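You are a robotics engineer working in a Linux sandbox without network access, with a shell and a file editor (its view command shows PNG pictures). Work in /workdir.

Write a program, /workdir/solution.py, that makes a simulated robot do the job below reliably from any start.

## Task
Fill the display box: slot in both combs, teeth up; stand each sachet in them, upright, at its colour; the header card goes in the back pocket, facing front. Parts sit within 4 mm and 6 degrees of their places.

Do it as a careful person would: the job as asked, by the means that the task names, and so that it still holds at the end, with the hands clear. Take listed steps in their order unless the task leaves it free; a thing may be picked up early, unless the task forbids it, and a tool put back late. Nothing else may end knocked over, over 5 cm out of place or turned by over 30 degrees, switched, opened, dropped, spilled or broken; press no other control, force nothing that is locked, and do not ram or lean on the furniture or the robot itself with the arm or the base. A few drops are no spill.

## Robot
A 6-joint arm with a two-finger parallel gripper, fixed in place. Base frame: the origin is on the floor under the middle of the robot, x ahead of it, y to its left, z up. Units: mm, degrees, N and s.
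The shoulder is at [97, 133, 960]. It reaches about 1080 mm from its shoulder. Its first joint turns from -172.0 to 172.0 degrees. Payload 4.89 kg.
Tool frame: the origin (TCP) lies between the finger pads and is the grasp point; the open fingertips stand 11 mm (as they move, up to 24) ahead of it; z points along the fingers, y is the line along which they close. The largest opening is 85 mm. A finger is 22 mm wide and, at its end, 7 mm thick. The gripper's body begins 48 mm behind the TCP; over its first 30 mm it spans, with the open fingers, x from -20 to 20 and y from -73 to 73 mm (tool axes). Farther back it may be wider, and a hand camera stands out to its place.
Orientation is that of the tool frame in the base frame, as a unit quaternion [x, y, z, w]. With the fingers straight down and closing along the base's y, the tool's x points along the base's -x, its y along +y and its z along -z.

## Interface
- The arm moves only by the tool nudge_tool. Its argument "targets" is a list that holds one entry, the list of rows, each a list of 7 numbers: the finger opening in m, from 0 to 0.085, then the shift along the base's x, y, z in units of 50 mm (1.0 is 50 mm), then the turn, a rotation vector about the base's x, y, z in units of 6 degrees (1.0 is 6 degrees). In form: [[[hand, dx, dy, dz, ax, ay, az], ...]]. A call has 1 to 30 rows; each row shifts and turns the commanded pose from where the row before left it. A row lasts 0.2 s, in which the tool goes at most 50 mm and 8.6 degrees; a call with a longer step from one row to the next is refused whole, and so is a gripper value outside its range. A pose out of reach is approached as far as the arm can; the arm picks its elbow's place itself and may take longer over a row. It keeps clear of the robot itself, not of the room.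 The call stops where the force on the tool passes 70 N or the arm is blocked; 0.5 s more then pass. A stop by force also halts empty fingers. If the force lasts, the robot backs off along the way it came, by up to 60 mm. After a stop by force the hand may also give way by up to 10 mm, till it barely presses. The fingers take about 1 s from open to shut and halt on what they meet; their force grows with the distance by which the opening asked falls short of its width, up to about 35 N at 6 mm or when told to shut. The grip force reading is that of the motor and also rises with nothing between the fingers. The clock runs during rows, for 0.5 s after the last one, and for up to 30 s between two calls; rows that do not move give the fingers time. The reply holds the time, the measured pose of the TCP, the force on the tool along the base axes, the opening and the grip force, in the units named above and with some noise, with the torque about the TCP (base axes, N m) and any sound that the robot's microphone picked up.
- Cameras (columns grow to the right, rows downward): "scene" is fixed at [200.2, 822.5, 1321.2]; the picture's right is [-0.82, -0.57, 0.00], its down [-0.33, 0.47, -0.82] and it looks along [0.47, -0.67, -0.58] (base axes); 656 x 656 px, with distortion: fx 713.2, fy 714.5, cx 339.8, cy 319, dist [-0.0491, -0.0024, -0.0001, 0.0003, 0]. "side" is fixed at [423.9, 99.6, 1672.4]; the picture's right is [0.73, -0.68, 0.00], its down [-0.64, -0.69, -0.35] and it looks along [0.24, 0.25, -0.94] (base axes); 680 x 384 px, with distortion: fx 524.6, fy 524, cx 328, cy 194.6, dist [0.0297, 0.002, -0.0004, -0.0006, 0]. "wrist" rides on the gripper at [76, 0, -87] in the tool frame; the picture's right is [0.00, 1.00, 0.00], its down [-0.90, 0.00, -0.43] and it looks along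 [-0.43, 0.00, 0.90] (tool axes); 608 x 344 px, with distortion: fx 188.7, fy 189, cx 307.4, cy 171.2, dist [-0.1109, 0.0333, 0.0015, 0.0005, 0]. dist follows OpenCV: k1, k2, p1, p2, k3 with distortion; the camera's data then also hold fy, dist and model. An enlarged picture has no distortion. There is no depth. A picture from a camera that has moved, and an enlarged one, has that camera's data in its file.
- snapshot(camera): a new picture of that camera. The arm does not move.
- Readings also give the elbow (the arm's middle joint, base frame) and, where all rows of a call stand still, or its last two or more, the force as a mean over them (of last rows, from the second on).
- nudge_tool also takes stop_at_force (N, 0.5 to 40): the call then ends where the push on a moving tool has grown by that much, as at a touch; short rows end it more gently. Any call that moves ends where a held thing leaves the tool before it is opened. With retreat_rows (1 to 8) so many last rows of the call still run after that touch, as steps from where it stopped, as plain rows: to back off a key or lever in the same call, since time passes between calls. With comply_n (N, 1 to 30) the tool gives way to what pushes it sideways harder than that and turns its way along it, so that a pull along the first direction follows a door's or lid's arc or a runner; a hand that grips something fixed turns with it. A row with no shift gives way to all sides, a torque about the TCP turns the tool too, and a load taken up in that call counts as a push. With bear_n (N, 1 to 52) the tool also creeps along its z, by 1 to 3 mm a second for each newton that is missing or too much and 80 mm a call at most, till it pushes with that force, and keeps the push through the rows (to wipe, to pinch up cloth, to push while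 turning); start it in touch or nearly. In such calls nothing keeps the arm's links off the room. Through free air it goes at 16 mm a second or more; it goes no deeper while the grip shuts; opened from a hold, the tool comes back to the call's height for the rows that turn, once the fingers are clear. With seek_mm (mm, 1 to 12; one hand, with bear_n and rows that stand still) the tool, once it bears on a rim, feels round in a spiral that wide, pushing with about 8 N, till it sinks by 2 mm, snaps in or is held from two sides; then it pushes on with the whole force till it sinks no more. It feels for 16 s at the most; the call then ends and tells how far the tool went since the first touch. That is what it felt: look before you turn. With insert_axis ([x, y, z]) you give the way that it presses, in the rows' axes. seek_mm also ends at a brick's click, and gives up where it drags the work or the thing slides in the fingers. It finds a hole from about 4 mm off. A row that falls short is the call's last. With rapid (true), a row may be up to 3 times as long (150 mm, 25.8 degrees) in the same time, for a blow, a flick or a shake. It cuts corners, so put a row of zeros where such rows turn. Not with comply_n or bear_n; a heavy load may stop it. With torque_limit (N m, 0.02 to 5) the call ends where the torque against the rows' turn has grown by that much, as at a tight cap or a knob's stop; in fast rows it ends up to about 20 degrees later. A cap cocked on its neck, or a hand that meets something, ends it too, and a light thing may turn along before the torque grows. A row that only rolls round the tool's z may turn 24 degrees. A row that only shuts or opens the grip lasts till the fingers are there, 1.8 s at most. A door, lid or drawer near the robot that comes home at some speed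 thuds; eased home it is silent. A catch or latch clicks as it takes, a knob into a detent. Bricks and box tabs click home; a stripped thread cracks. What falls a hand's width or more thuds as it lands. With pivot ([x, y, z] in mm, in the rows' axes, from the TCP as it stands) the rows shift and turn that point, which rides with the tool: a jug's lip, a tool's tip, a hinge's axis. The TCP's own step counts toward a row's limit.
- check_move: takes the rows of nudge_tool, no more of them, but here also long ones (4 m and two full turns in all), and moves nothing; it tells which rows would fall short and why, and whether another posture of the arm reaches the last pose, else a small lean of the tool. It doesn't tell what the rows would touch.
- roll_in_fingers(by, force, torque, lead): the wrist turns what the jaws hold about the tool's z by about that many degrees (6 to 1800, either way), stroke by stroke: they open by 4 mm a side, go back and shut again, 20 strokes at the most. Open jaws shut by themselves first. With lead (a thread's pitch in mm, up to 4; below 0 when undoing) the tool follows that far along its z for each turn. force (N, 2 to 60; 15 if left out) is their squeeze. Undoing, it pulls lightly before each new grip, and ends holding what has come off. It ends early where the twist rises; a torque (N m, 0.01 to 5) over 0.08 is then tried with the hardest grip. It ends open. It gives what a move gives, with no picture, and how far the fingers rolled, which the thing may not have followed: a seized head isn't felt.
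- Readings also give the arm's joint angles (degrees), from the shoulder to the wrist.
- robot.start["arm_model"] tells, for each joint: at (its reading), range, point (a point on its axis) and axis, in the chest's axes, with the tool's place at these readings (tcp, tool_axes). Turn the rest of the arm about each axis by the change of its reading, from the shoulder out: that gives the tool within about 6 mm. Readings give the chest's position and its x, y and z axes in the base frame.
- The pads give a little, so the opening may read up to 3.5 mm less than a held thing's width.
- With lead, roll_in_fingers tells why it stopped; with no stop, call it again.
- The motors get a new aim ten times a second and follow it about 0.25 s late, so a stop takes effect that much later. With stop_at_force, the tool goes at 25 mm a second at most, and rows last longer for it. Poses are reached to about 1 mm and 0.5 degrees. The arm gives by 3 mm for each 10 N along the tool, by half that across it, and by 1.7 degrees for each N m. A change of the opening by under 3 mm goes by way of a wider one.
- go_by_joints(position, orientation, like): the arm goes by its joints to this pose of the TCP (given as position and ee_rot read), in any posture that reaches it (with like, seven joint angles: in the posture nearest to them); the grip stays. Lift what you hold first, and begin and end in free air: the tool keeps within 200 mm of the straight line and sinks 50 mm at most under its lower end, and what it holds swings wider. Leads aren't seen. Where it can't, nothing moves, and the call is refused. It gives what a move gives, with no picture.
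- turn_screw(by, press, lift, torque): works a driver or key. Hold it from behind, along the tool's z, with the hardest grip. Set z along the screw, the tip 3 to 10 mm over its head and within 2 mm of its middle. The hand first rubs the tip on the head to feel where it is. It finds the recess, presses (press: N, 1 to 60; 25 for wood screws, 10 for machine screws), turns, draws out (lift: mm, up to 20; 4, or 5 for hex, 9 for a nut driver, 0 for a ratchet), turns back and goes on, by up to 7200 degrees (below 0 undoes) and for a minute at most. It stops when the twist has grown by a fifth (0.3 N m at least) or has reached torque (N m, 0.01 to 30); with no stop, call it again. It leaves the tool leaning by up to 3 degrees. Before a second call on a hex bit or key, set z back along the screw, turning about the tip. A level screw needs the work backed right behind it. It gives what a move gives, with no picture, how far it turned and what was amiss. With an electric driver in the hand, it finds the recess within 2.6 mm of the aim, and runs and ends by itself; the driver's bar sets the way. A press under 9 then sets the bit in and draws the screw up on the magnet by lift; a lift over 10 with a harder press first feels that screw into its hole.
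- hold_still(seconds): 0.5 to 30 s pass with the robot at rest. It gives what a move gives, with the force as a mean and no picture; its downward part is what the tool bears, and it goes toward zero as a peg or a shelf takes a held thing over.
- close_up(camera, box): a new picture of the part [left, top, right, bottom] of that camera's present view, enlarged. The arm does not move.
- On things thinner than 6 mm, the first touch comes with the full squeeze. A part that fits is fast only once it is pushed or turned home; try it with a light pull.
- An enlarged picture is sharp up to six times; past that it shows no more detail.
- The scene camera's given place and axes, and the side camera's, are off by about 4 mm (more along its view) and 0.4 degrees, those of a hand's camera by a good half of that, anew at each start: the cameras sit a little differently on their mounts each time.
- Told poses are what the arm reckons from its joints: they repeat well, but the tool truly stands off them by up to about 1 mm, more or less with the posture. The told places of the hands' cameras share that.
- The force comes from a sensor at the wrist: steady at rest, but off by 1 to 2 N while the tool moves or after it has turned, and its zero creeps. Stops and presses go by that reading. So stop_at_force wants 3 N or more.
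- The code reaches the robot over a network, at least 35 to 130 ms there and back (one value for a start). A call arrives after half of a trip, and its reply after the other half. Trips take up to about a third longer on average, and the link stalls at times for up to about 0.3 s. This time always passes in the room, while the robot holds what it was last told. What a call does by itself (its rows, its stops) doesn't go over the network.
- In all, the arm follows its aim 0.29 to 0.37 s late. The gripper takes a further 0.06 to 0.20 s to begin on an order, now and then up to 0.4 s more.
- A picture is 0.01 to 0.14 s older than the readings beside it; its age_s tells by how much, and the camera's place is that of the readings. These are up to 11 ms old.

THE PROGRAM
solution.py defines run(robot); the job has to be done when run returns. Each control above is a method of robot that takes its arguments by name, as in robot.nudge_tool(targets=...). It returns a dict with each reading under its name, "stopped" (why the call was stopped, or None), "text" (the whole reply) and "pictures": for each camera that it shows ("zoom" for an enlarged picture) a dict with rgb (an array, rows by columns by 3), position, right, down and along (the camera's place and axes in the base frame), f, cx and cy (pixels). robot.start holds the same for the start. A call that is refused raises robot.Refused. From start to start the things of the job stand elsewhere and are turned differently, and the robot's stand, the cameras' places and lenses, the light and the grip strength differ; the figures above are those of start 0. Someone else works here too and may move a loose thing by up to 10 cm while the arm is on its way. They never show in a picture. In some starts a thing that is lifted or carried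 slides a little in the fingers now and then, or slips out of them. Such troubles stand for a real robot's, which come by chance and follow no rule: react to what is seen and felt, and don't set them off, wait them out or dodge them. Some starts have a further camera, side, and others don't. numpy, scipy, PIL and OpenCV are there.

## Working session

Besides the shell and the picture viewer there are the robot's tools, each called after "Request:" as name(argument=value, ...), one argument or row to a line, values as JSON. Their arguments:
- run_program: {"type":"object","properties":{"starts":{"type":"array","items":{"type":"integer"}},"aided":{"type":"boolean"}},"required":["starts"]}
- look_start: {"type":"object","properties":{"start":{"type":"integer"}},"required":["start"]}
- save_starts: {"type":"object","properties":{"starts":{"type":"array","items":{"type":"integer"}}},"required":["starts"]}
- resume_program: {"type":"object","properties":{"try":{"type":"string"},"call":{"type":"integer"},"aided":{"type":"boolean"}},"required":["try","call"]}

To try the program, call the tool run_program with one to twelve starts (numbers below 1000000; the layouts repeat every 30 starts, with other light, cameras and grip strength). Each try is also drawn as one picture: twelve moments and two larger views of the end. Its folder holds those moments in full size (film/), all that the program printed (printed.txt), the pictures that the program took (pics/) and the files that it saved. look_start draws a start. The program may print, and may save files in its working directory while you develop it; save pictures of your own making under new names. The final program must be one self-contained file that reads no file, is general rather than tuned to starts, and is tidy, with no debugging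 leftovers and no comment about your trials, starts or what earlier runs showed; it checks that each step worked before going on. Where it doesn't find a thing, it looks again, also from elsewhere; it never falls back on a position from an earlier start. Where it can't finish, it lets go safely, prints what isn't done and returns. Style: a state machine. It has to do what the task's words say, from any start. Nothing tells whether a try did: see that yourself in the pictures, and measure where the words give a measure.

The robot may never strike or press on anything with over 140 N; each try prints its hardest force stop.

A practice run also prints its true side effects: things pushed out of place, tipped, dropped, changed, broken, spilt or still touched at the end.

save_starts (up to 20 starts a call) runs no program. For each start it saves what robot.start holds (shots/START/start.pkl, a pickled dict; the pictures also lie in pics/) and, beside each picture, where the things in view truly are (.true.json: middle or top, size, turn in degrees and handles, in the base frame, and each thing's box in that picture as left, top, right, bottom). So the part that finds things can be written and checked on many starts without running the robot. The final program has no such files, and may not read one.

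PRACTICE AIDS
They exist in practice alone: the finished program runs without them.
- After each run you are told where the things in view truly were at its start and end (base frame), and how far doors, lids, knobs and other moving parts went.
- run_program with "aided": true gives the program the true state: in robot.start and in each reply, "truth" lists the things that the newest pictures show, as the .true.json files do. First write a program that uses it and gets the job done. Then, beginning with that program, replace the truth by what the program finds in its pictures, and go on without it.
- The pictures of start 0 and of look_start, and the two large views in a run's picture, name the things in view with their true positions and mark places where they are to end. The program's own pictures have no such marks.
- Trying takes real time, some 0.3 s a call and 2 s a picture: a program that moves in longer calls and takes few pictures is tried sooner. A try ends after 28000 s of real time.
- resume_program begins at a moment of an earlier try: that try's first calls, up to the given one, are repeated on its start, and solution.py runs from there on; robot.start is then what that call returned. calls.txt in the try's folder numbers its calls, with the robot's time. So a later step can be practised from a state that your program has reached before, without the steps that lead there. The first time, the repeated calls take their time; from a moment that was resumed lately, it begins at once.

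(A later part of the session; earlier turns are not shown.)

View /workdir/pics/a.jpg

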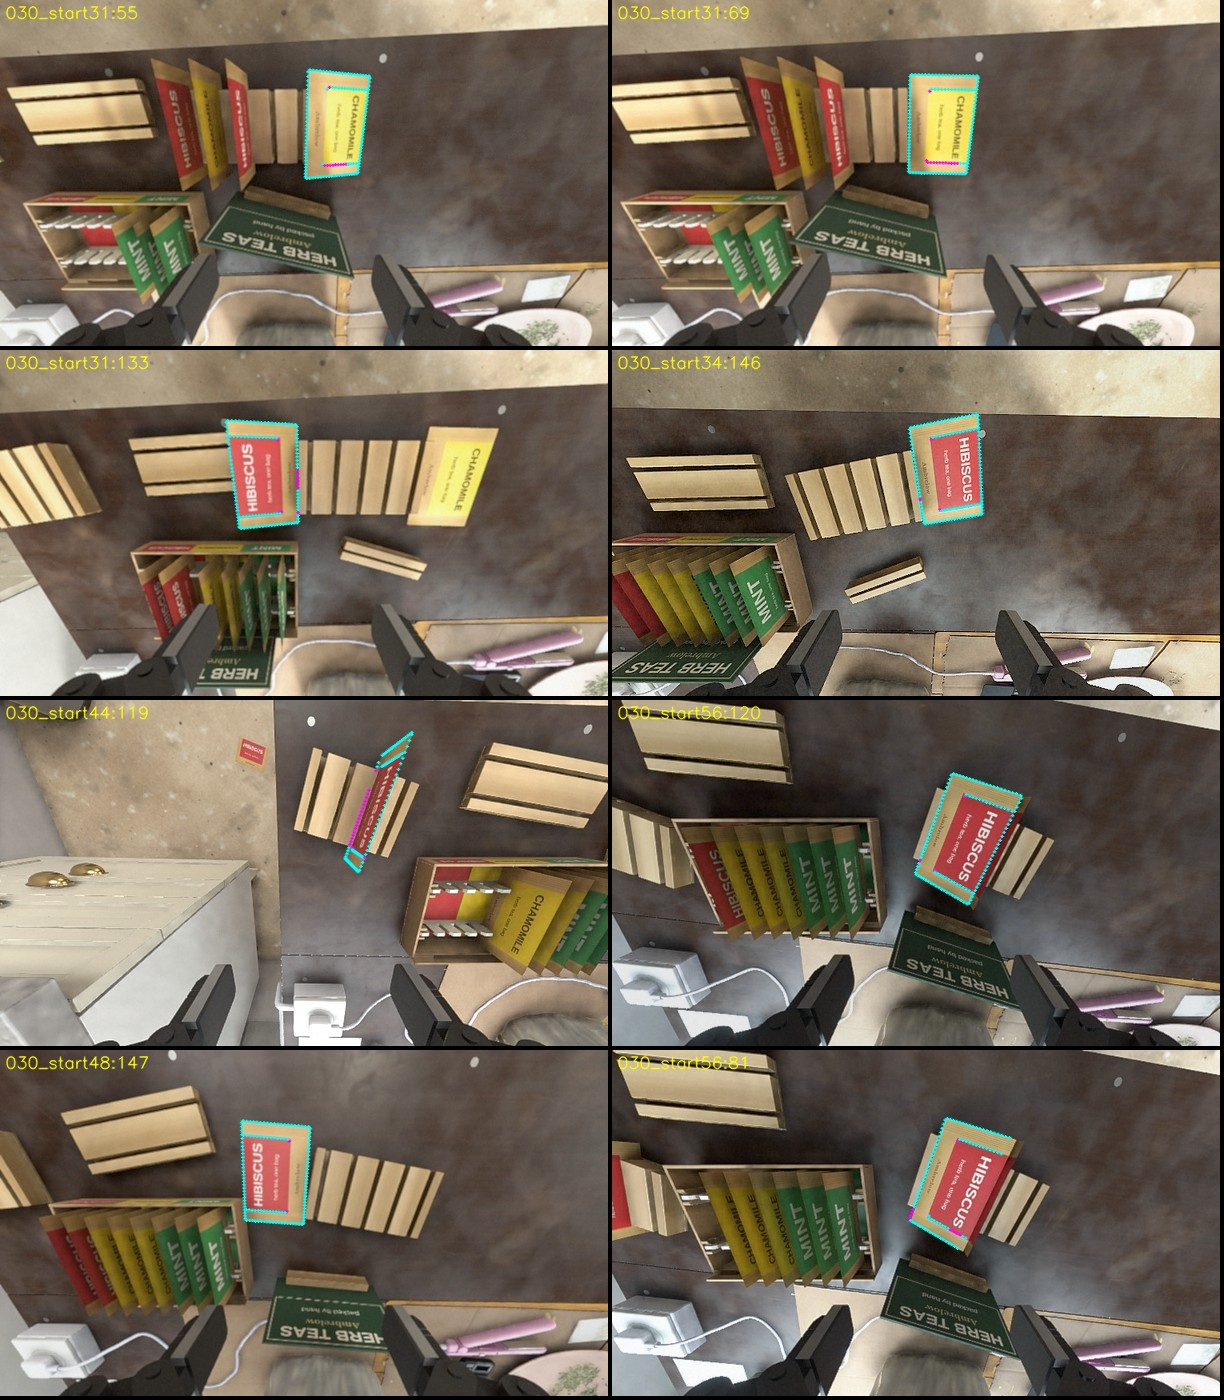

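```bash
cd /workdir/dev; wc -l p*.py; cat p9_job.py
```

```text
   68 p1_geometry.py
  188 p2_shapes.py
  213 p3_fit.py
  198 p4_find.py
   77 p5_fallen.py
  166 p6_arm.py
  156 p7_plan.py
   70 p8_rescue.py
  577 p9_job.py
    9 probe.py
 1722 total
# ---------------------------------------------------------------- the job

TABLE_HEIGHTS = np.arange(660.0, 781.0, 20.0)
SURVEY_SPOTS = ((-260, -60), (-140, -210), (140, -210), (260, -90),
                (-380, -170), (-200, 20), (0, -120), (360, -190))
SURVEY_STANCES = ((90, 280), (55, 250), (125, 300))
SEEK_SPOTS, SEEK_RADIUS = ((-140, -40), (0, -130), (140, -40), (0, 30)), 160.0
MAX_ATTEMPTS, MAX_SEARCHES, MAX_MISHAPS = 6, 10, 40
TOUCH_FORCE, FIRST_LIFT, SAFE_HEIGHT = 4.0, 30.0, 200.0
SQUEEZE, SEAM_WIDTH, WIDTH_CHANGE = 8.0, 4.3, 0.25
SEAM_SLIDE, MAX_SLIDE, MAX_PIVOT, EARLY_TOUCH = 20.0, 8.0, 3.0, 2.0
SEARCH_STEPS = (0, 0, 1, -1, 2, -2)
BOX_YIELD, PARTING_LEAN = 0.7, 2.0
SHIFT_LIMIT, ANGLE_LIMIT = 4.0 + 1.5, 6.0 + 2.0     # what the task allows, and the scatter of a measurement


@dataclass
class Handling:
    """How the part at hand is taken to its place, and how far that has got."""
    kind: Kind
    grip: np.ndarray                # the tool's planned pose in the part's frame
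    turn: float                     # of the part in its place
    origin: np.ndarray = None       # the part's pose in its rack
    stance: np.ndarray = None       # from that to the pose in which it is stood there after a fall
    grasped: np.ndarray = None      # the part's pose in the tool's frame as the fingers shut
    width: float = None             # between the fingers then
    released: np.ndarray = None     # the tool's pose as it let go in the box
    delivered: bool = False
    box_confirmed: bool = False
    retaken: bool = False
    jams: int = 0
    searches: int = 0
    left_at: int = 0                # how many places were filled when it was left lying


class Job:
    """The state machine. Each state is a method that returns the next state."""

    def __init__(self, robot):
        self.robot, self.arm = robot, Arm(robot)
        self.box, self.places = None, []
        self.waiting, self.filled = [], {}      # the parts in the racks, and the part in each place
        self.fallen = {}                        # the sachets that lie about, each with its handling
        self.emptied = []                       # the blocks of rack that parts were taken from
        self.place = self.part = self.handling = None
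        self.attempts, self.mishaps = Counter(), 0
        self.stances = itertools.cycle(SURVEY_STANCES)

    def run(self):
        state = self.find_box
        while state:
            try:
                state = state()
            except (Mishap, self.robot.Refused) as mishap:
                print(f"{state.__name__}: {mishap}")
                self.mishaps += 1
                if self.mishaps < MAX_MISHAPS:
                    state = self.recover
                else:
                    state = self.give_up if self.mishaps < MAX_MISHAPS + 3 else self.report

    # -- what is known

    @property
    def holding(self):
        return self.part is not None and self.part.holder is self.arm

    @property
    def lost(self):
        """Whether the part at hand has been lifted and is now neither held nor seen anywhere."""
        lifted = self.handling is not None and self.handling.origin is not None
        return lifted and self.part not in self.bodies

    @property
    def standing(self):
        return [self.box, *self.filled.values(), *self.waiting, *self.fallen] if self.box else []

    @property
    def bodies(self):
        return self.standing + [self.part] * self.holding

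    @property
    def kind(self):
        return self.handling.kind

    @property
    def target(self):
        return self.box.pose @ self.place.local @ pose(rz=self.handling.turn)

    @property
    def front(self):
        """The box's frame, turned if need be so that y points away from the robot."""
        away = self.box.pose[:2, 1] @ (self.box.pose[:2, 3] - SHOULDER[:2]) > 0
        return self.box.pose @ pose(rz=0 if away else 180)

    def empty_places(self):
        return [place for place in self.places if place not in self.filled]

    def racks(self):
        return self.emptied + [Body("rack", KINDS[part.shape].rack, upright(part)) for part in self.waiting]

    def free_slots(self):
        others = [body for body in self.bodies if body is not self.part]
        return [rack.pose for rack in self.emptied
                if rack.shape is KINDS[SACHET].rack and not overlaps(Body("sachet", SACHET, rack.pose), others)]

    def blocked(self, place):
        """Whether a fallen sachet lies in the way into the place."""
        points = transform(self.box.pose @ place.local, place.shape.skin())
        return any(body.distance(np.r_[points, points + 80 * Z]) < 8 for body in self.fallen)

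    def open_places(self):
        """The empty places of the earliest step that can still be worked on."""
        empty = self.empty_places()
        if any(place.shape is COMB for place in empty):
            empty = [place for place in empty if place.shape is not SACHET]
        empty = [place for place in empty if self.attempts[place] < MAX_ATTEMPTS and not self.blocked(place)]
        return [place for place in empty if place.shape is empty[0].shape]

    def missing(self):
        """How many parts of each sort have not been found, the card first: it would pass for a green sachet."""
        wanted = Counter((place.shape, place.colour) for place in reversed(self.empty_places()))
        return wanted - Counter((part.shape, part.colour) for part in [*self.waiting, *self.fallen])

    # -- moving and looking

    def outline(self):
        """Points, in the tool's frame, on the hand and on what it holds."""
        points = [WRIST_SKIN, hand_shape(self.arm.opening).skin(12.0)]
        if self.holding:
            points.append(transform(self.part.local, self.part.shape.skin(8.0)))
        return np.concatenate(points)

    def travel(self, goal):
        self.arm.move(*route(self.arm.aim, goal, self.outline(), self.standing), rest=1)

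    def rise(self):
        height = max(0.0, self.box.pose[2, 3] + SAFE_HEIGHT - self.arm.pose[2, 3])
        clear = leaned(shifted(self.arm.pose, height * Z), self.arm.pose[:3, 3] - 80 * Z, 15)
        if clear is not None:
            self.arm.move(clear, step=15)

    def look_from(self, tool, pivot, shown):
        """A picture of the points shown from that pose, leaned to be reached and raised to be clear of things."""
        for height in np.arange(0, 100, 20):
            goal = leaned(shifted(tool, height * Z), pivot, 45)
            if goal is not None and clearance([goal], self.outline(), self.standing) > 10:
                self.travel(goal)
                return self.arm.look(shown)
        raise Mishap("the camera cannot get to its place")

    def look_down(self, point, yaw, height, shown, pitch=0.0):
        return self.look_from(pose(*point, rz=yaw) @ pose(ry=-pitch) @ pose(30, 0, height) @ DOWN, point, shown)

    def look_around(self, point, yaw, height, span):
        return self.look_down(point, yaw, height, point + grid((-span, span), (-span, span), (0, 100)))

    def look_beside(self, part, tool, side):
        """A picture of a standing part from just over the grasp, a little to one side of its plane."""
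        step = side * KINDS[part.shape].side_step * part.pose[:3, 1]
        return self.look_from(shifted(tool, step + 60 * Z), tool[:3, 3] - 60 * Z, part.corners())

    def look_facing(self, part, side):
        """A picture of one face of a standing part, with both its ends."""
        foot = upright(part)
        point = transform(foot, (0, side * 0.5 * part.shape.size[2], 0))
        return self.look_down(point, heading(foot) - side * 90, part.shape.size[2] + 100, part.corners())

    def look_into_box(self):
        """Two pictures of all that is in the box, which is searched for if it is not where it was."""
        if not self.search_box(self.look_around(self.box.pose[:3, 3], heading(self.front) + 90, 280, 220)):
            self.search_box(self.look_around(self.box.pose[:3, 3], heading(self.front) + 45, 280, 220))
        return [self.look_down(transform(self.front, (x, -30, 0)), heading(self.front) + 90, 240,
                               self.box.corners() + 40 * Z) for x in (-70, 70)]

    def search_box(self, view):
        """Refit the box in a view that shows it whole; search the view if it is not where it was."""
        believed = self.box.pose
        if measure(self.box, [view], self.bodies, 14.0):
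            return True
        pattern = pattern_of(self.box) + [(colour, weight / SLOTS, transform(place.local, points))
                                          for place, part in self.filled.items() if place.shape is not COMB
                                          for colour, weight, points in pattern_of(part)]
        for _, matrix in candidates(pattern, [view], believed[:3, 3], 160, heading(believed) + np.arange(-60, 61, 3), 3.0, 4):
            self.box.pose = matrix
            if measure(self.box, [view], self.bodies, 14.0):
                return True
        self.box.pose = believed
        return False

    def box_is_there(self):
        return measure(self.box, [self.arm.look(self.box.corners())], self.bodies) or self.handling.box_confirmed

    def confirm(self, place, views):
        """Count the place as filled only if its part is seen in it, in the views or else from close by."""
        part = self.filled.setdefault(place, place.occupant(self.box))

        def sits(views):
            part.local = place.local
            if not measure(part, views, self.bodies):
                return False
            shift, angle = misplacement(part, self.box.pose @ place.local)
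            return shift < SHIFT_LIMIT and angle < ANGLE_LIMIT

        if views and sits(views):
            return True
        for side in np.array([1, -1]) * near_side(part):
            view = self.look_facing(place.occupant(self.box), side)
            measure(self.box, [view], self.bodies, 8.0)
            if sits([view]):
                return True
        del self.filled[place]
        return False

    # -- the part in the hand

    def check_grip(self):
        if not self.arm.gripping or self.arm.width > self.kind.width + 2.0:
            raise Mishap(f"the {self.part.name} is not between the fingers")

    def take_hold(self, over, *way):
        """Go to the first pose, feel the way through the others and shut the fingers."""
        self.travel(over)
        if self.arm.move(*way, step=10, touch=1.5 * TOUCH_FORCE):
            raise Mishap(f"the fingers met something at the {self.part.name}")
        if self.kind.feel:
            self.arm.move(shifted(way[-1], -self.kind.feel * uphill(way[-1])), step=1.2, touch=TOUCH_FORCE)
        self.arm.set_fingers(max(0.0, self.kind.width - SQUEEZE))
        self.check_grip()

    def measure_hold(self):
        """Correct the part's pose in the hand, and return how far it has slid down since the grasp.

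        A comb is seen. A sachet is felt, for it thins towards its seam. The card shows it only at a touch.
        """
        self.check_grip()
        grasped = self.handling.grasped
        if self.part.shape is SACHET and self.arm.width < SEAM_WIDTH:
            self.part.local = grasped @ pose(z=-SEAM_SLIDE)
        if self.part.shape is COMB:
            believed, self.part.local = self.part.local, grasped @ pose(z=-11)
            view = self.arm.look(self.part.corners())
            if fit_edges(self.part, [view], [], [(3, 1.5, 14, 0, 9, 0)], (3, 0.7, 15, 0.1, 4, 0.3)) < 0.45:
                self.part.local = believed
        return -twist(inverse(grasped) @ self.part.local)[2]

    def hold_is_firm(self):
        """Whether the part still lies in the fingers as it was grasped."""
        steady = abs(self.arm.width - self.handling.width) < WIDTH_CHANGE
        return self.measure_hold() < MAX_SLIDE and steady

    def has_pivoted(self):
        """Whether the part has turned in the fingers, as a long one does when only its end touches."""
        before = self.part.local
        self.measure_hold()
        return abs(twist(inverse(before) @ self.part.local)[4]) > MAX_PIVOT

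    def touched_early(self):
        """Whether a touch came with the part believed over the box. It has slid by that much, which is noted."""
        gap = self.part.corners()[:, 2].min() - self.box.corners()[:, 2].max()
        if gap > EARLY_TOUCH:
            self.part.local = self.part.local @ pose(z=-gap)
        return gap > EARLY_TOUCH

    def over_rack(self, height):
        """The tool pose that holds the part so high over the floor of the slot that it came from."""
        stance = np.eye(4) if self.handling.stance is None else self.handling.stance
        tool = holding(self.handling.origin, height, stance @ inverse(self.part.local), AIR_LEAN)
        if tool is None:
            raise Mishap(f"the rack of the {self.part.name} is out of reach")
        return tool

    def way_in(self):
        tools = placing(self.target, inverse(self.part.local), self.part.shape)
        if tools is None:
            raise Mishap(f"the place of the {self.place.name} is out of reach")
        return tools

    def let_go(self):
        """Open the fingers a little and draw them off the part."""
        self.arm.set_fingers(self.kind.release)
        self.part.attach(None)
        self.arm.move(shifted(self.arm.aim, 50 * uphill(self.arm.aim)), step=15)

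    # -- states

    def find_box(self):
        """Look closely wherever the fixed cameras show stripes, then all round."""
        fixed = [View(picture) for name, picture in self.robot.start["pictures"].items() if name != "wrist"]
        height = np.median(TABLE_HEIGHTS)
        spots = [box.pose[:3, 3] for box in box_candidates(fixed, SHOULDER + 400 * X, 750, [height], 8.0, 2)[:3]]
        spots += [pose(*SHOULDER[:2], height, rz=turn)[:3] @ (700, 0, 0, 1) for turn in (0, 35, 70, 0, -35, -70)]
        for spot in spots:
            view = self.look_around(spot, bearing(spot), 320, 400)
            for candidate in box_candidates([view], spot, 330, TABLE_HEIGHTS, 4.0)[:2]:
                self.box = face_box(candidate, [view])
                if self.box:
                    return self.calibrate_camera
        return self.report

    def calibrate_camera(self):
        """See the box from several sides to learn how the hand camera really sits."""
        for height in (200, 230):
            views = []
            for turn, pitch in ((180, 0), (120, 35), (60, 35), (0, 0), (90, 0)):
                views.append(self.look_down(self.box.pose[:3, 3], heading(self.front) + turn, height + pitch / 2,
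                                            self.box.corners(), pitch))
                if not pitch:
                    self.search_box(views[-1])
            box = face_box(self.box, views[-2:])
            if box and calibrate(box, views, least=3) and calibrate(box, views, least=4):
                self.box, self.places = box, places_in(box)
                return self.survey
        raise Mishap("the pictures of the box do not agree")

    def survey(self):
        """Look round the box from ever more spots, and then from other stances, until every part is found."""
        self.arm.opening, self.waiting = 85.0, []
        centre = transform(self.front, (0, -60, RACK_FLOOR))
        for turn, height in itertools.islice(self.stances, len(SURVEY_STANCES)):
            views = []
            for spot in SURVEY_SPOTS:
                views.append(self.look_around(transform(self.front, (*spot, 0)), heading(self.front) + turn, height, 330))
                if len(views) >= 4 and len(views) % 2 == 0:
                    for (shape, colour), wanted in self.missing().items():
                        self.waiting += find_standing(shape, colour, wanted, views, centre, 480, self.bodies)
                    if not self.missing():
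                        return self.choose
        return self.choose

    def choose(self):
        """Take up the first empty place for which there is a part; after a failure, with another part.

        Before the card comes, go back to any sachet left lying that may have more room round it by now.
        """
        places, self.handling = self.open_places(), None
        lying = [part for part, handling in self.fallen.items()
                 if handling.left_at < len(self.filled) and handling.searches < MAX_SEARCHES]
        for place in places:
            suited = [part for part in self.waiting if place.suits(part)]
            if suited and not (lying and place.shape is CARD):
                self.place, self.part = place, suited[self.attempts[place] % len(suited)]
                self.attempts[place] += 1
                return self.approach
        if lying:
            self.part, self.handling = lying[0], self.fallen.pop(lying[0])
            return self.seek
        self.attempts.update(places * MAX_ATTEMPTS)
        return self.choose if places else self.inspect

    def approach(self):
        """Plan the grip, and measure the part from close by."""
        plan = choose_grip(self.part, self.box.pose @ self.place.local, self.bodies)
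        if plan is None:
            raise Mishap(f"no grip on the {self.part.name} reaches its place")
        self.handling = Handling(KINDS[self.part.shape], *plan)
        self.arm.opening = self.kind.opening
        grasp = upright(self.part) @ self.handling.grip
        nearer = near_side(self.part)
        views = [self.look_facing(self.part, nearer)] if self.part.shape is CARD else []
        for side, enough in ((nearer, SURE_FIT), (-nearer, 0.0)):
            views.append(self.look_beside(self.part, grasp, side))
            if locate(self.part, views, self.bodies) > enough:
                return self.grasp
        raise Mishap(f"the {self.part.name} is not where it was")

    def grasp(self):
        foot, grip = upright(self.part), self.handling.grip
        tools = picking(foot, grip, self.kind)
        if tools is None:
            return self.choose
        self.take_hold(*tools[:2])
        in_plane = twist(grip @ inverse(self.arm.pose) @ foot) * (1, 0, 1, 0, 1, 0)
        self.part.holder, self.part.local = self.arm, inverse(grip) @ pose(*in_plane)
        self.handling.grasped, self.handling.origin, self.handling.width = self.part.local, self.part.pose, self.arm.width
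        self.waiting.remove(self.part)
        self.emptied.append(Body("rack", self.kind.rack, self.part.pose))
        return self.lift

    def lift(self):
        """Draw the part out of its slot; stand it back and take it anew if it does not stay firm in the fingers."""
        for height, step in ((FIRST_LIFT, 10), (self.kind.lifted - RACK_FLOOR, 25)):
            self.arm.move(self.over_rack(height), step=step)
            if not self.hold_is_firm():
                print(f"the {self.part.name} slid in the fingers")
                return self.put_back
        return self.carry

    def carry(self):
        """Bring the part high over its place, and see that the box is still there."""
        self.check_grip()
        self.travel(self.way_in()[0])
        self.handling.delivered = True
        self.measure_hold()
        return self.insert if self.box_is_there() else self.follow_box

    def follow_box(self):
        """Look for the box from higher up, the part still in the hand."""
        believed = self.box.pose
        for turn in (90, 45):
            if self.search_box(self.look_around(believed[:3, 3], heading(self.front) + turn, 280, 220)):
                self.handling.box_confirmed = norm(twist(inverse(believed) @ self.box.pose)) < 2.0
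                return self.go_on
        raise Mishap("the box is not to be seen")

    def go_on(self):
        """After a hitch, bring the part to its place once more if that is still worth trying."""
        self.attempts[self.place] += 1
        in_reach = placing(self.target, inverse(self.part.local), self.part.shape)
        return self.carry if in_reach and self.attempts[self.place] <= MAX_ATTEMPTS else self.put_back

    def insert(self):
        """Line the part up over its slot, feel it through the mouth and lower it until it touches."""
        if self.arm.move(self.way_in()[1], step=10, touch=TOUCH_FORCE, rest=1):
            raise Mishap(f"the {self.part.name} met something over the box")
        if not self.box_is_there():
            return self.follow_box
        if self.handling.jams:
            self.measure_hold()
        aside = SEARCH_STEPS[self.handling.jams] * self.target[:3, :2] @ self.kind.search
        hover, *entry, through, deep = (shifted(tool, aside) for tool in self.way_in()[1:])
        self.arm.move(hover)
        if entry:
            touched = self.arm.move(entry[0], step=1.2, touch=TOUCH_FORCE)
            if touched and self.touched_early():
                print(f"the {self.part.name} slid in the fingers")
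                self.arm.move(hover, step=10)
                return self.put_back
            over = (self.arm.pose[2, 3] - entry[0][2, 3] + 3.0) * Z * touched
            self.arm.move(*(shifted(tool, over) for tool in entry), step=2, touch=2 * TOUCH_FORCE)
        if not (self.arm.move(through, step=1.2, touch=TOUCH_FORCE) or self.has_pivoted()):
            self.arm.move(shifted(deep, -3 * Z), step=3, touch=TOUCH_FORCE)
            self.check_grip()
            return self.release
        print(f"the {self.part.name} caught on the way in")
        self.handling.jams, self.handling.box_confirmed = self.handling.jams + 1, False
        self.arm.move(hover, step=10)
        return self.insert if self.handling.jams < len(SEARCH_STEPS) else self.put_back

    def release(self):
        """Let go. A sachet leans away from the one before it meanwhile, or the finger would tip that over."""
        if self.part.shape is SACHET:
            self.arm.move(turned(self.arm.aim, self.target[:3, 3], PARTING_LEAN * self.box.pose[:3, 1]))
        self.handling.released = self.arm.aim
        self.box.pose = shifted(self.box.pose, BOX_YIELD * self.kind.sway * near_end(self.target) * self.target[:3, 0])
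        self.let_go()
        self.filled[self.place] = self.place.occupant(self.box)
        return self.check

    def check(self):
        """See that the part sits in its place."""
        views = []
        if self.part.shape is not CARD:
            free_side = np.sign(self.part.pose[:3, 1] @ self.box.pose[:3, :3] @ (1, -1, 0))
            views.append(self.look_beside(self.part, self.target @ self.handling.grip, free_side))
            measure(self.box, views, self.bodies)
        if self.confirm(self.place, views):
            return self.choose
        print(f"the {self.place.name} does not sit right")
        return self.seek if self.part.shape is SACHET or self.handling.retaken else self.retake

    def retake(self):
        """Take hold of the part where it was let go, and draw it out of the box for another try."""
        self.handling.retaken, self.arm.opening = True, 2 * self.kind.release
        self.take_hold(shifted(self.handling.released, 50 * uphill(self.handling.released)), self.handling.released)
        self.part.attach(self.arm)
        self.arm.move(*reversed(self.way_in()[1:-1]), step=5)
        return self.carry

    def put_back(self):
        """Stand the part in the rack."""
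        self.check_grip()
        seat, over = self.over_rack(0), self.over_rack(FIRST_LIFT)
        if self.handling.stance is not None or norm(self.arm.aim[:2, 3] - over[:2, 3]) > 4:
            self.travel(self.over_rack(self.kind.lifted - RACK_FLOOR))
            self.arm.move(over, step=10, touch=TOUCH_FORCE)
        for step in (0, 1, -1, 0.3):
            aside = step * self.kind.doubt * self.handling.origin[:3, 1]
            if step:
                self.arm.move(shifted(self.arm.aim, 8 * Z), step=4)
                self.arm.move(shifted(seat, aside + (self.arm.aim - seat)[2, 3] * Z), touch=TOUCH_FORCE)
            self.arm.move(shifted(seat, aside - 6 * Z), step=2, touch=TOUCH_FORCE)
            if self.arm.pose[2, 3] < seat[2, 3] + 8:
                break
        self.let_go()
        self.handling.delivered = False
        return self.seek

    def recover(self):
        """Get clear; then go on with the part in the hand, seek it if it is lost, or look afresh."""
        if not self.places:
            self.box = None
            return self.find_box
        if self.holding and not self.arm.gripping:
            self.part.attach(None)
        if not self.holding and (self.arm.gripping or self.arm.opening == 0):
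            self.arm.set_fingers(min(85.0, self.arm.width + 6.0))
        self.rise()
        if self.holding:
            return self.go_on if self.handling.stance is None else self.put_back
        self.fallen.pop(self.part, None)
        if self.lost and self.handling.searches < MAX_SEARCHES:
            return self.seek
        self.look_into_box()
        return self.survey

    def seek(self):
        """Look round the spot where the part was last known: it may stand in its place or its rack, or lie askew."""
        self.handling.searches += 1
        self.rise()
        self.arm.opening, likeliest = 85.0, self.part.pose
        views = self.look_into_box()
        if self.handling.delivered and self.confirm(self.place, views):
            return self.choose
        for _ in range(2):
            away = (likeliest[:3, 3] - SHOULDER)[:2]
            spot = np.r_[SHOULDER[:2] + away * max(1.0, (MIN_REACH + 200) / norm(away)), self.box.pose[2, 3]]
            shown = spot + grid((-SEEK_RADIUS, SEEK_RADIUS), (-SEEK_RADIUS, SEEK_RADIUS), (0, 100))
            views = [self.look_down(spot + self.front[:3, :2] @ offset, heading(self.front) + 90, 220, shown)
                     for offset in SEEK_SPOTS]
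            self.part.pose = self.handling.origin
            if locate(self.part, views, self.bodies) > FAIR_FIT:
                self.waiting.append(self.part)
                return self.choose
            if self.part.shape is not SACHET:
                break
            likeliest, agreement = find_fallen(self.part.colour, likeliest, views, spot, SEEK_RADIUS, self.bodies)
            self.part.pose = likeliest
            if agreement > FAIR_FIT:
                self.fallen[self.part] = self.handling
                self.handling.delivered, self.handling.left_at = False, len(self.filled)
                return self.retrieve if self.handling.searches < MAX_SEARCHES else self.choose
        return self.survey

    def retrieve(self):
        """Take a fallen sachet where the fingers have room, and lift it clear."""
        plan = choose_rescue(self.part, self.free_slots(), self.bodies + self.racks(), self.box.pose[2, 3])
        if plan is None:
            print(f"the fingers have no way to the fallen {self.part.name}")
            return self.choose
        self.handling.kind, grip, self.handling.origin, self.handling.stance = plan
        self.arm.opening, grasp = self.kind.opening, self.part.pose @ grip
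        self.take_hold(*way_to(grasp))
        del self.fallen[self.part]
        along_pads = twist(inverse(grasp) @ self.arm.pose) * (1, 0, 1, 0, 1, 0)
        self.part.holder, self.part.local = self.arm, inverse(grip @ pose(*along_pads))
        self.arm.move(shifted(self.arm.aim, BACK_OFF * uphill(grasp)), step=8)
        return self.put_back

    def inspect(self):
        """Look over all but the combs, which are hidden now; go back to any place that turns out empty."""
        self.arm.opening = 85.0
        views = self.look_into_box()
        for place in [place for place in self.filled if place.shape is not COMB]:
            self.confirm(place, views)
        return self.survey if self.open_places() else self.report

    def give_up(self):
        """Set down what is in the hand, and get clear."""
        if self.holding:
            self.arm.move(shifted(self.arm.aim, (self.box.pose[2, 3] - self.part.pose[2, 3]) * Z), step=3, touch=TOUCH_FORCE)
            self.let_go()
        if self.box:
            self.rise()
        return self.report

    def report(self):
        if not self.places:
            print("Not done: the box was not found.")
        elif self.empty_places():
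            print("Not done:", ", ".join(place.name for place in self.empty_places()))
        else:
            print("The display box is filled.")


def run(robot):
    Job(robot).run()
```

```bash
cd /workdir/dev; cat p6_arm.py p7_plan.py p8_rescue.py
```

```text
# ---------------------------------------------------------------- the arm

SHOULDER, WRIST_LENGTH, WRIST_OFFSET, WRIST_LINK = np.array([60.0, 0.0, 960.0]), 242.0, 133.0, 100.0
MIN_REACH, MAX_STRETCH, MAX_ROLL = 400.0, 806.0, 165.0
FINGERTIP, WIDE_GAP, EMPTY_WIDTH = 24.0, 15.0, 0.8
DOWN = pose(ry=180)
WRIST_SKIN = wrist_shape().skin(12.0)


class Mishap(Exception):
    """A step did not go as planned."""


def pointing(yaw, pitch=0.0):
    """Fingers down, the camera looking along yaw; pitch swings the fingers that way too."""
    return pose(rz=yaw) @ pose(ry=-pitch) @ DOWN


def bearing(point):
    return np.degrees(np.arctan2(point[1] - SHOULDER[1], point[0] - SHOULDER[0]))


def tilt_of(tool):
    return np.degrees(np.arccos(np.clip(-tool[2, 2], -1, 1)))


def uphill(tool):
    """The steepest way up along the pads."""
    way = Z - tool[2, 1] * tool[:3, 1]
    return way / norm(way)


def posture(tool):
    """How far upper arm and forearm stretch for this pose, and the first and last joint's angles."""
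    wrist = tool[:3, 3] - WRIST_LENGTH * tool[:3, 2] - SHOULDER
    first = np.arctan2(wrist[1], wrist[0]) - np.arcsin(min(1.0, WRIST_OFFSET / norm(wrist[:2])))
    side = np.array([-np.sin(first), np.cos(first), 0.0])
    link = np.cross(tool[:3, 2], side)
    link /= norm(link)
    last = np.arctan2(link @ tool[:3, 1], -link @ tool[:3, 0])
    return norm(wrist - WRIST_OFFSET * side - WRIST_LINK * link), np.degrees(first), np.degrees(last)


def tilt_and_yaw(tool):
    """The tool's tilt from fingers down, as a rotation vector, and its yaw as the last joint counts it."""
    axis = np.cross(-Z, tool[:3, 2])
    tilt = tilt_of(tool) * axis / max(norm(axis), 1e-9)
    _, first, last = posture(tool)
    return np.r_[tilt[:2], first - last + wrapped(heading(pose(0, 0, 0, *-tilt) @ tool @ DOWN) - first + last)]


def between(start, end, step):
    """Poses on the way from start to end, at most step mm and 7 degrees apart."""
    first, last = (np.r_[tool[:3, 3], tilt_and_yaw(tool)] for tool in (start, end))
    count = int(max(norm((last - first)[:3]) / step, norm((last - first)[3:]) / 7.0)) + 1
    return [pose(*values[:5]) @ pointing(values[5]) for values in np.linspace(first, last, count + 1)[1:]]


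def leaned(tool, pivot, limit, axis=None):
    """The pose, leaned towards the robot about a level axis just enough to be reached, or None."""
    across = pose(rz=bearing(pivot))[:3, 1]
    axis = -across if axis is None else -np.sign(axis @ across) * axis
    for angle in np.arange(0, limit + 0.01, 0.5):
        candidate = turned(tool, pivot, angle * axis)
        stretch, _, last = posture(candidate)
        if stretch <= MAX_STRETCH:
            return candidate if abs(last) <= MAX_ROLL and norm((candidate[:3, 3] - SHOULDER)[:2]) > MIN_REACH else None
    return None


class Arm:
    """Moves the tool to poses of the base frame, and takes pictures with the hand camera."""

    def __init__(self, robot):
        self.robot, self.reading = robot, robot.start
        self.lens = robot.start["pictures"]["wrist"]
        self.camera = inverse(self.pose) @ View(self.lens).told
        self.mount = np.zeros(6)
        self.opening = 85.0
        self.aim = self.pose        # the commanded pose, which the measured one scatters round

    @property
    def pose(self):
        matrix = pose(*self.reading["position"])
        matrix[:3, :3] = Rotation.from_quat(self.reading["ee_rot"]).as_matrix()
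        return matrix

    @property
    def width(self):
        return self.reading["gripper_width"]

    @property
    def gripping(self):
        return self.width > self.opening + EMPTY_WIDTH

    def move(self, *targets, step=40.0, touch=None, rest=0):
        """Go through the poses. With touch (N), stop at a contact and return whether there was one."""
        poses = [self.aim]
        for target in targets:
            poses += between(poses[-1], target, step)
        poses += poses[-1:] * rest
        rows = [[self.opening / 1000, *(b[:3, 3] - a[:3, 3]) / 50, *twist(b @ inverse(a))[3:] / 6]
                for a, b in zip(poses, poses[1:])]
        options = {"stop_at_force": touch} if touch else {}
        for first in range(0, len(rows), 30):
            self.reading = self.robot.nudge_tool(targets=[np.array(rows[first:first + 30]).tolist()], **options)
            self.aim, stopped = self.pose, self.reading["stopped"]
            if touch and stopped and "as much as was asked" in stopped:
                return True
            if stopped:
                raise Mishap(stopped)
        miss = twist(inverse(poses[-1]) @ self.pose)
        if norm(miss[:3]) > 6.0:
            raise Mishap("the arm fell short of its aim")
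        if norm(miss[:3]) < 2.0:
            self.aim = poses[-1] @ pose(*0.25 * miss)
        return False

    def set_fingers(self, opening):
        self.opening = opening
        self.move(rest=3)

    def look(self, points, border=15.0):
        """An enlarged picture that just holds the points."""
        height, width = self.lens["rgb"].shape[:2]
        local = transform(inverse(self.pose @ self.camera), points)
        rays = np.c_[np.clip(local[:, :2] / np.maximum(local[:, 2:], 10.0), -1.7, 1.7), np.ones(len(local))]
        pixels = cv2.projectPoints(rays, np.zeros(3), np.zeros(3), lens_matrix(self.lens),
                                   np.array(self.lens["dist"], float))[0][:, 0]
        low, high = np.clip([pixels.min(axis=0) - border, pixels.max(axis=0) + border], 0, (width, height))
        half = np.clip(np.max((high - low) / (width, height)), 0.3, 1.0) * np.array([width, height]) / 2
        middle = np.clip((low + high) / 2, half, (width, height) - half)
        reply = self.robot.close_up(camera="wrist", box=np.round(np.r_[middle - half, middle + half]).astype(int).tolist())
        return View(reply["pictures"]["zoom"], self.mount, Body("hand", hand_shape(self.width), self.pose))


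def clearance(tools, points, bodies):
    """The least gap between the bodies and some points of the tool frame, over several poses."""
    cloud = np.concatenate([transform(tool, points) for tool in tools])
    cloud = cloud[cloud[:, 2] < max((body.corners()[:, 2].max() for body in bodies), default=0) + 30]
    return min((body.distance(cloud) for body in bodies if len(cloud)), default=30.0)


def route(start, goal, points, bodies):
    """Waypoints from start to goal that lift the points of the tool frame clear over the bodies.

    They cross at the least height that leaves a wide gap, else as high as the arm can.
    """
    least = min(WIDE_GAP, 0.8 * clearance([start, goal], points, bodies))
    reach, found = max(MAX_STRETCH, posture(start)[0]) + 5, None
    for height in max(start[2, 3], goal[2, 3]) + np.arange(0, 260, 15):
        over = [shifted(tool, (height - tool[2, 3]) * Z) for tool in (start, goal)]
        over = [tool if height - end[2, 3] < 1 else leaned(tool, tool[:3, 3] - 100 * Z, 30)
                for tool, end in zip(over, (start, goal))]
        if over[0] is None or over[1] is None:
            continue
        way = [start, *over, goal]
        up, across, down = (between(a, b, 10.0) for a, b in zip(way, way[1:]))
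        tools = up + across + down
        if max(posture(tool)[0] for tool in tools) < reach and clearance(tools, points, bodies) >= least:
            found = [b for a, b in zip(way, way[1:]) if not np.allclose(a, b)]
            if clearance(across, points, bodies) >= WIDE_GAP:
                break
    if found is None:
        raise Mishap("there is no free way for the hand")
    return found
# ---------------------------------------------------------------- how each part is handled

@dataclass(frozen=True)
class Kind:
    """How to handle a kind of part. Heights are those of its foot over the foot of the box."""
    width: float                # between the shut fingers
    opening: float              # of the fingers as they come down round it
    release: float              # and as they leave it
    holds: tuple                # where along it the fingers may take it
    depth: float                # of the grasp point under its top
    max_pitch: float            # of the hand, within the part's plane
    side_step: float            # of the camera, to see its face
    lifted: float               # clear of its rack and its neighbours
    high: float                 # clear of all that is in the box before it
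    hover: float                # just over the mouth of its slot
    mouth: float
    seat: float
    search: tuple               # the step aside after it has caught on the mouth
    rack: Shape                 # its share of the rack, from the floor of its slot up
    tilt: float = 0.0           # within its plane, if it goes in by one corner
    sway: float = 0.0           # of that corner, to either side of its place
    max_lean: float = 0.0       # out of its plane, which its rack and its slot leave room for
    feel: float = 0.0           # how far the fingers feel on past the grasp, for what it lies on
    doubt: float = 1.0          # about where its foot is, when it is stood back


KINDS = {
    COMB: Kind(width=4.0, opening=22.0, release=10.0, holds=tuple(PITCH * np.arange(-3, 4)), depth=-1.0,
               max_pitch=55, side_step=0.0, lifted=68.0, high=80.0, hover=60.0, mouth=RIM, seat=FLOOR,
               search=(0.0, 1.2), rack=Shape((156, 44, 12)), tilt=4.0, sway=2.0),
    SACHET: Kind(width=5.0, opening=22.0, release=8.5, holds=(-15.0, 0.0, 15.0), depth=2.0,
                 max_pitch=35, side_step=45.0, lifted=104.0, high=118.0, hover=62.0, mouth=FLOOR + COMB_SIZE[2],
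                 seat=FLOOR + SPINE, search=(2.0, 0.0), rack=Shape((86, 31, 24))),
    CARD: Kind(width=3.0, opening=50.0, release=9.0, holds=(-55.0, -28.0, 0.0, 28.0, 55.0), depth=10.0,
               max_pitch=50, side_step=60.0, lifted=62.0, high=130.0, hover=90.0, mouth=RIM, seat=FLOOR,
               search=(0.0, 0.9), rack=Shape((126, 26, 22)), tilt=7.0, sway=3.5, max_lean=5.5),
}
POCKET_PLAY, AIR_LEAN, THROUGH, CORNER_DEPTH = 1.6, 12.0, 10.0, 7.0


@dataclass(eq=False)
class Place:
    """Where a part belongs, in the box's frame."""
    name: str
    shape: Shape
    local: np.ndarray
    colour: str = None

    def suits(self, part):
        return part.shape is self.shape and part.colour == self.colour

    def occupant(self, box):
        """A part that stands exactly in this place."""
        return Body(self.name, self.shape, self.local, self.colour, holder=box)


def places_in(box):
    places = [Place(f"{name} comb", COMB, pose(0, y, FLOOR)) for name, y in zip(("back", "front"), GUIDES_Y)]
    for slot in range(SLOTS):
        colour = box.colour[slot * len(box.colour) // SLOTS]
        local = pose((slot - (SLOTS - 1) / 2) * PITCH, MIDDLE_Y, KINDS[SACHET].seat, rz=90)
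        places.append(Place(f"{colour} sachet in slot {slot + 1}", SACHET, local, colour))
    return places + [Place("header card", CARD, pose(0, POCKET_Y, FLOOR))]


def misplacement(part, target):
    """The distance of the part's middle from its place, and the angle between them."""
    middle = pose(z=part.shape.size[2] / 2)
    error = twist(inverse(target @ middle) @ part.pose @ middle)
    return norm(error[:3]), norm(error[3:])


def upright(part):
    """The part's pose once the fingers have righted it in its slot."""
    foot = transform(part.pose, (0, 0, 12)) - 12 * Z
    return pose(*foot, rz=heading(part.pose))


def near_side(part):
    """The sign of the part's y that points to the robot."""
    return np.sign(part.pose[:3, 1] @ (SHOULDER - part.pose[:3, 3]))


def near_end(target):
    """The sign of the pose's x that points to the robot."""
    return np.sign(target[:3, 0] @ (SHOULDER - target[:3, 3]))


def holding(foot, height, grip, max_lean):
    """The tool pose that holds a part with its foot at a height over the pose foot, or None."""
    raised = shifted(foot, height * Z)
    return leaned(raised @ grip, raised[:3, 3], max_lean, raised[:3, 0])


def lean_of(matrix):
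    """How far a part leans out of the upright plane."""
    return abs(np.degrees(np.arcsin(matrix[2, 1])))


def picking(foot, grip, kind):
    """The tool poses over the part, at the grasp and with the part lifted, or None."""
    grasp = holding(foot, 0, grip, kind.max_lean)
    if grasp is None:
        return None
    over = shifted(grasp, (kind.depth + FINGERTIP + 16) * Z)
    tools = [leaned(over, over[:3, 3], 6), grasp, holding(foot, kind.lifted - RACK_FLOOR, grip, 2 * kind.max_lean)]
    return None if any(tool is None for tool in tools) else tools


def placing(target, grip, shape):
    """The tool poses with the part high over its place, hovering, through the mouth, and at its deepest.

    A comb or the card fits its slot closely from end to end. So it goes in by one corner, short of the
    slot's end, and slides to that end before the other corner comes down: three more poses after hovering.
    """
    def held(height, max_lean, motion=np.eye(4)):
        return holding(target, height - kind.seat, motion @ grip, max_lean)

    kind, end = KINDS[shape], near_end(target)
    way, sway = [held(kind.hover, 0)], pose(end * kind.sway)
    if kind.tilt:
        corner = end * shape.size[0] / 2
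        tilt = pose(corner, ry=end * kind.tilt) @ pose(-corner)
        way = [held(kind.hover, AIR_LEAN, inverse(sway) @ tilt)]
        way += [held(kind.mouth - CORNER_DEPTH, AIR_LEAN, motion) for motion in (inverse(sway) @ tilt, sway @ tilt, sway)]
    tools = [held(kind.high, AIR_LEAN), *way, held(kind.mouth - THROUGH, kind.max_lean, sway)]
    if any(tool is None for tool in tools):
        return None
    slope = np.tan(np.radians(lean_of(tools[-1] @ inverse(grip))))
    depth = min(kind.mouth - kind.seat, POCKET_PLAY / max(slope, 1e-3))
    return tools + [shifted(tools[-1], (THROUGH - depth) * Z)]


def choose_grip(part, target, bodies):
    """The tool's pose in the part's frame, and the turn of the target, that suit both ends best."""
    kind, foot = KINDS[part.shape], upright(part)
    pitches = np.arange(-kind.max_pitch, kind.max_pitch + 1, 5)
    turns = (0,) if part.shape is CARD else (0, 180)
    options = []
    for hold, pitch, side in itertools.product(kind.holds, pitches, (0, 180)):
        grip = pose(hold, 0, part.shape.size[2] - kind.depth) @ pointing(side, pitch)
        pick = picking(foot, grip, kind)
        for turn in turns if pick else ():
            place = placing(target @ pose(rz=turn), grip, part.shape)
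            if place:
                leans = sum(lean_of(tool @ inverse(grip)) for tool in (pick[1], place[-1]))
                strain = max(posture(tool)[0] for tool in pick + place) - (MAX_STRETCH - 15)
                rolls = [posture(tool)[2] for tool in (pick[1], place[-1])]
                swing = abs(rolls[0] - rolls[1]) + abs(rolls[0]) / 4
                cost = max(-pitch, 1.5 * pitch) / 10 + abs(hold) / 25 + 2 * leans + max(strain, 0) / 8 + swing / 60
                options.append((cost, grip, turn, pick + place))
    others = [body for body in bodies if body is not part]
    for _, grip, turn, tools in sorted(options, key=lambda option: option[0]):
        if clearance(tools, WRIST_SKIN, others) > 3.0:
            return grip, turn
    return None
# ---------------------------------------------------------------- taking up a sachet that has fallen
# One that stands or leans is pinched by its faces and stood upright in an empty slot of a rack.
# One that lies flat is first spanned by its long edges and stood there on its end.

BACK_OFF, MAX_TILT, TIP_GAP, LYING = 45.0, 58.0, 3.0, 45.0
PINCHED = [replace(KINDS[SACHET], opening=opening) for opening in (22.0, 15.0, 10.0)]
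SPANNED = replace(KINDS[SACHET], width=SACHET_SIZE[2], opening=85.0, release=85.0, feel=10.0, doubt=3.5)
UPRIGHT = [pose(rz=turn) for turn in (0, 180)]
ON_END = [turn @ pose(z=SACHET_SIZE[0] / 2, ry=end) @ inverse(TO_MIDDLE) for turn in UPRIGHT for end in (-90, 90)]


def pinches():
    """Grips on the faces, near the upper edge, that have the pads on the sachet and the palm off it; and their costs."""
    half_x, _, top = SACHET.size / (2, 2, 1)
    spots = [(x, top) for x in np.linspace(-45, 45, 7)] + [*itertools.product((-half_x, half_x), (45, 57, 69))]
    pads, palm = grid((-10, 0, 10), 0, (16, 22)), grid((-10, 0, 10), 0, (-18, -30))
    for (x, z), pitch, side, shallow in itertools.product(spots, np.arange(-45, 46, 15), (0, 180), (0, 1)):
        grip = pose(x, 0, z) @ pointing(side, pitch) @ pose(z=2 - 12 * shallow)
        on = [np.all(np.abs(transform(inverse(TO_MIDDLE) @ grip, points)) <= SACHET.size / 2, axis=1).mean()
              for points in (pads, palm)]
        if on[0] > 0.8 and on[1] == 0:
            yield grip, abs(pitch) / 30 + abs(x) / 40 + 2 * shallow


def spans():
    """Grips across the long edges, the hand slanting and the corners of its fingertips just short of them; and their costs."""
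    for x, roll, face, side, slant in itertools.product(np.linspace(-40, 40, 5), (-20, -10, 0, 10, 20), (-90, 90),
                                                        (0, 180), (-45, -35, 35, 45)):
        square = TO_MIDDLE @ pose(x, rx=roll + face) @ pose(rz=side)
        depth = SACHET_SIZE[2] / 2 * np.sin(np.radians(abs(roll))) - TIP_GAP
        yield square @ pose(z=depth, ry=slant) @ pose(11 * np.sign(slant), 0, -11), 8 + abs(roll) / 5 + abs(x) / 40


@cache
def hand_points(kind):
    return np.r_[WRIST_SKIN, hand_shape(kind.opening).skin(7.0), hand_shape(kind.width - 2).skin(7.0)]


def way_to(grasp):
    """The tool poses on the way to a fallen sachet."""
    back = grasp @ pose(z=-BACK_OFF)
    return shifted(back, BACK_OFF * Z), back, grasp @ pose(z=-BACK_OFF / 2), grasp


def choose_rescue(sachet, slots, bodies, table):
    """The best kind of hold, grip, slot and stance in it for a fallen sachet, or None."""
    def room(tools, kind):
        grasp, hand = tools[-1], hand_points(kind)
        reached = [*tools, shifted(grasp, 2 * BACK_OFF * Z)]
        if tilt_of(grasp) > MAX_TILT or any(leaned(tool, tool[:3, 3], 0) is None for tool in reached):
            return 0.0
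        return min(clearance(tools, hand, others), transform(grasp, hand)[:, 2].min() - table)

    def takings(matrix, kind, grips):
        for grip, cost in grips:
            gap = room(way_to(matrix @ grip), kind)
            if gap > 0:
                yield cost + tilt_of(matrix @ grip) / 15 + 40 / kind.opening - min(gap, 5.0), kind, grip

    others, by_faces = [body for body in bodies if body is not sachet], list(pinches())
    options = [option for kind in PINCHED for option in takings(sachet.pose, kind, by_faces)]
    if lean_of(sachet.pose) > LYING:
        options += takings(sachet.pose, SPANNED, spans())
    for _, kind, grip in sorted(options, key=lambda option: option[0]):
        stands = [(room([slot @ stance @ grip], kind), slot, stance)
                  for slot, stance in itertools.product(slots, ON_END if kind is SPANNED else UPRIGHT)]
        for gap, slot, stance in sorted(stands, key=lambda stand: -stand[0]):
            if gap > 2.0 and (kind is not SPANNED or any(takings(slot @ stance, PINCHED[1], by_faces))):
                return kind, grip, slot, stance
    return None
```

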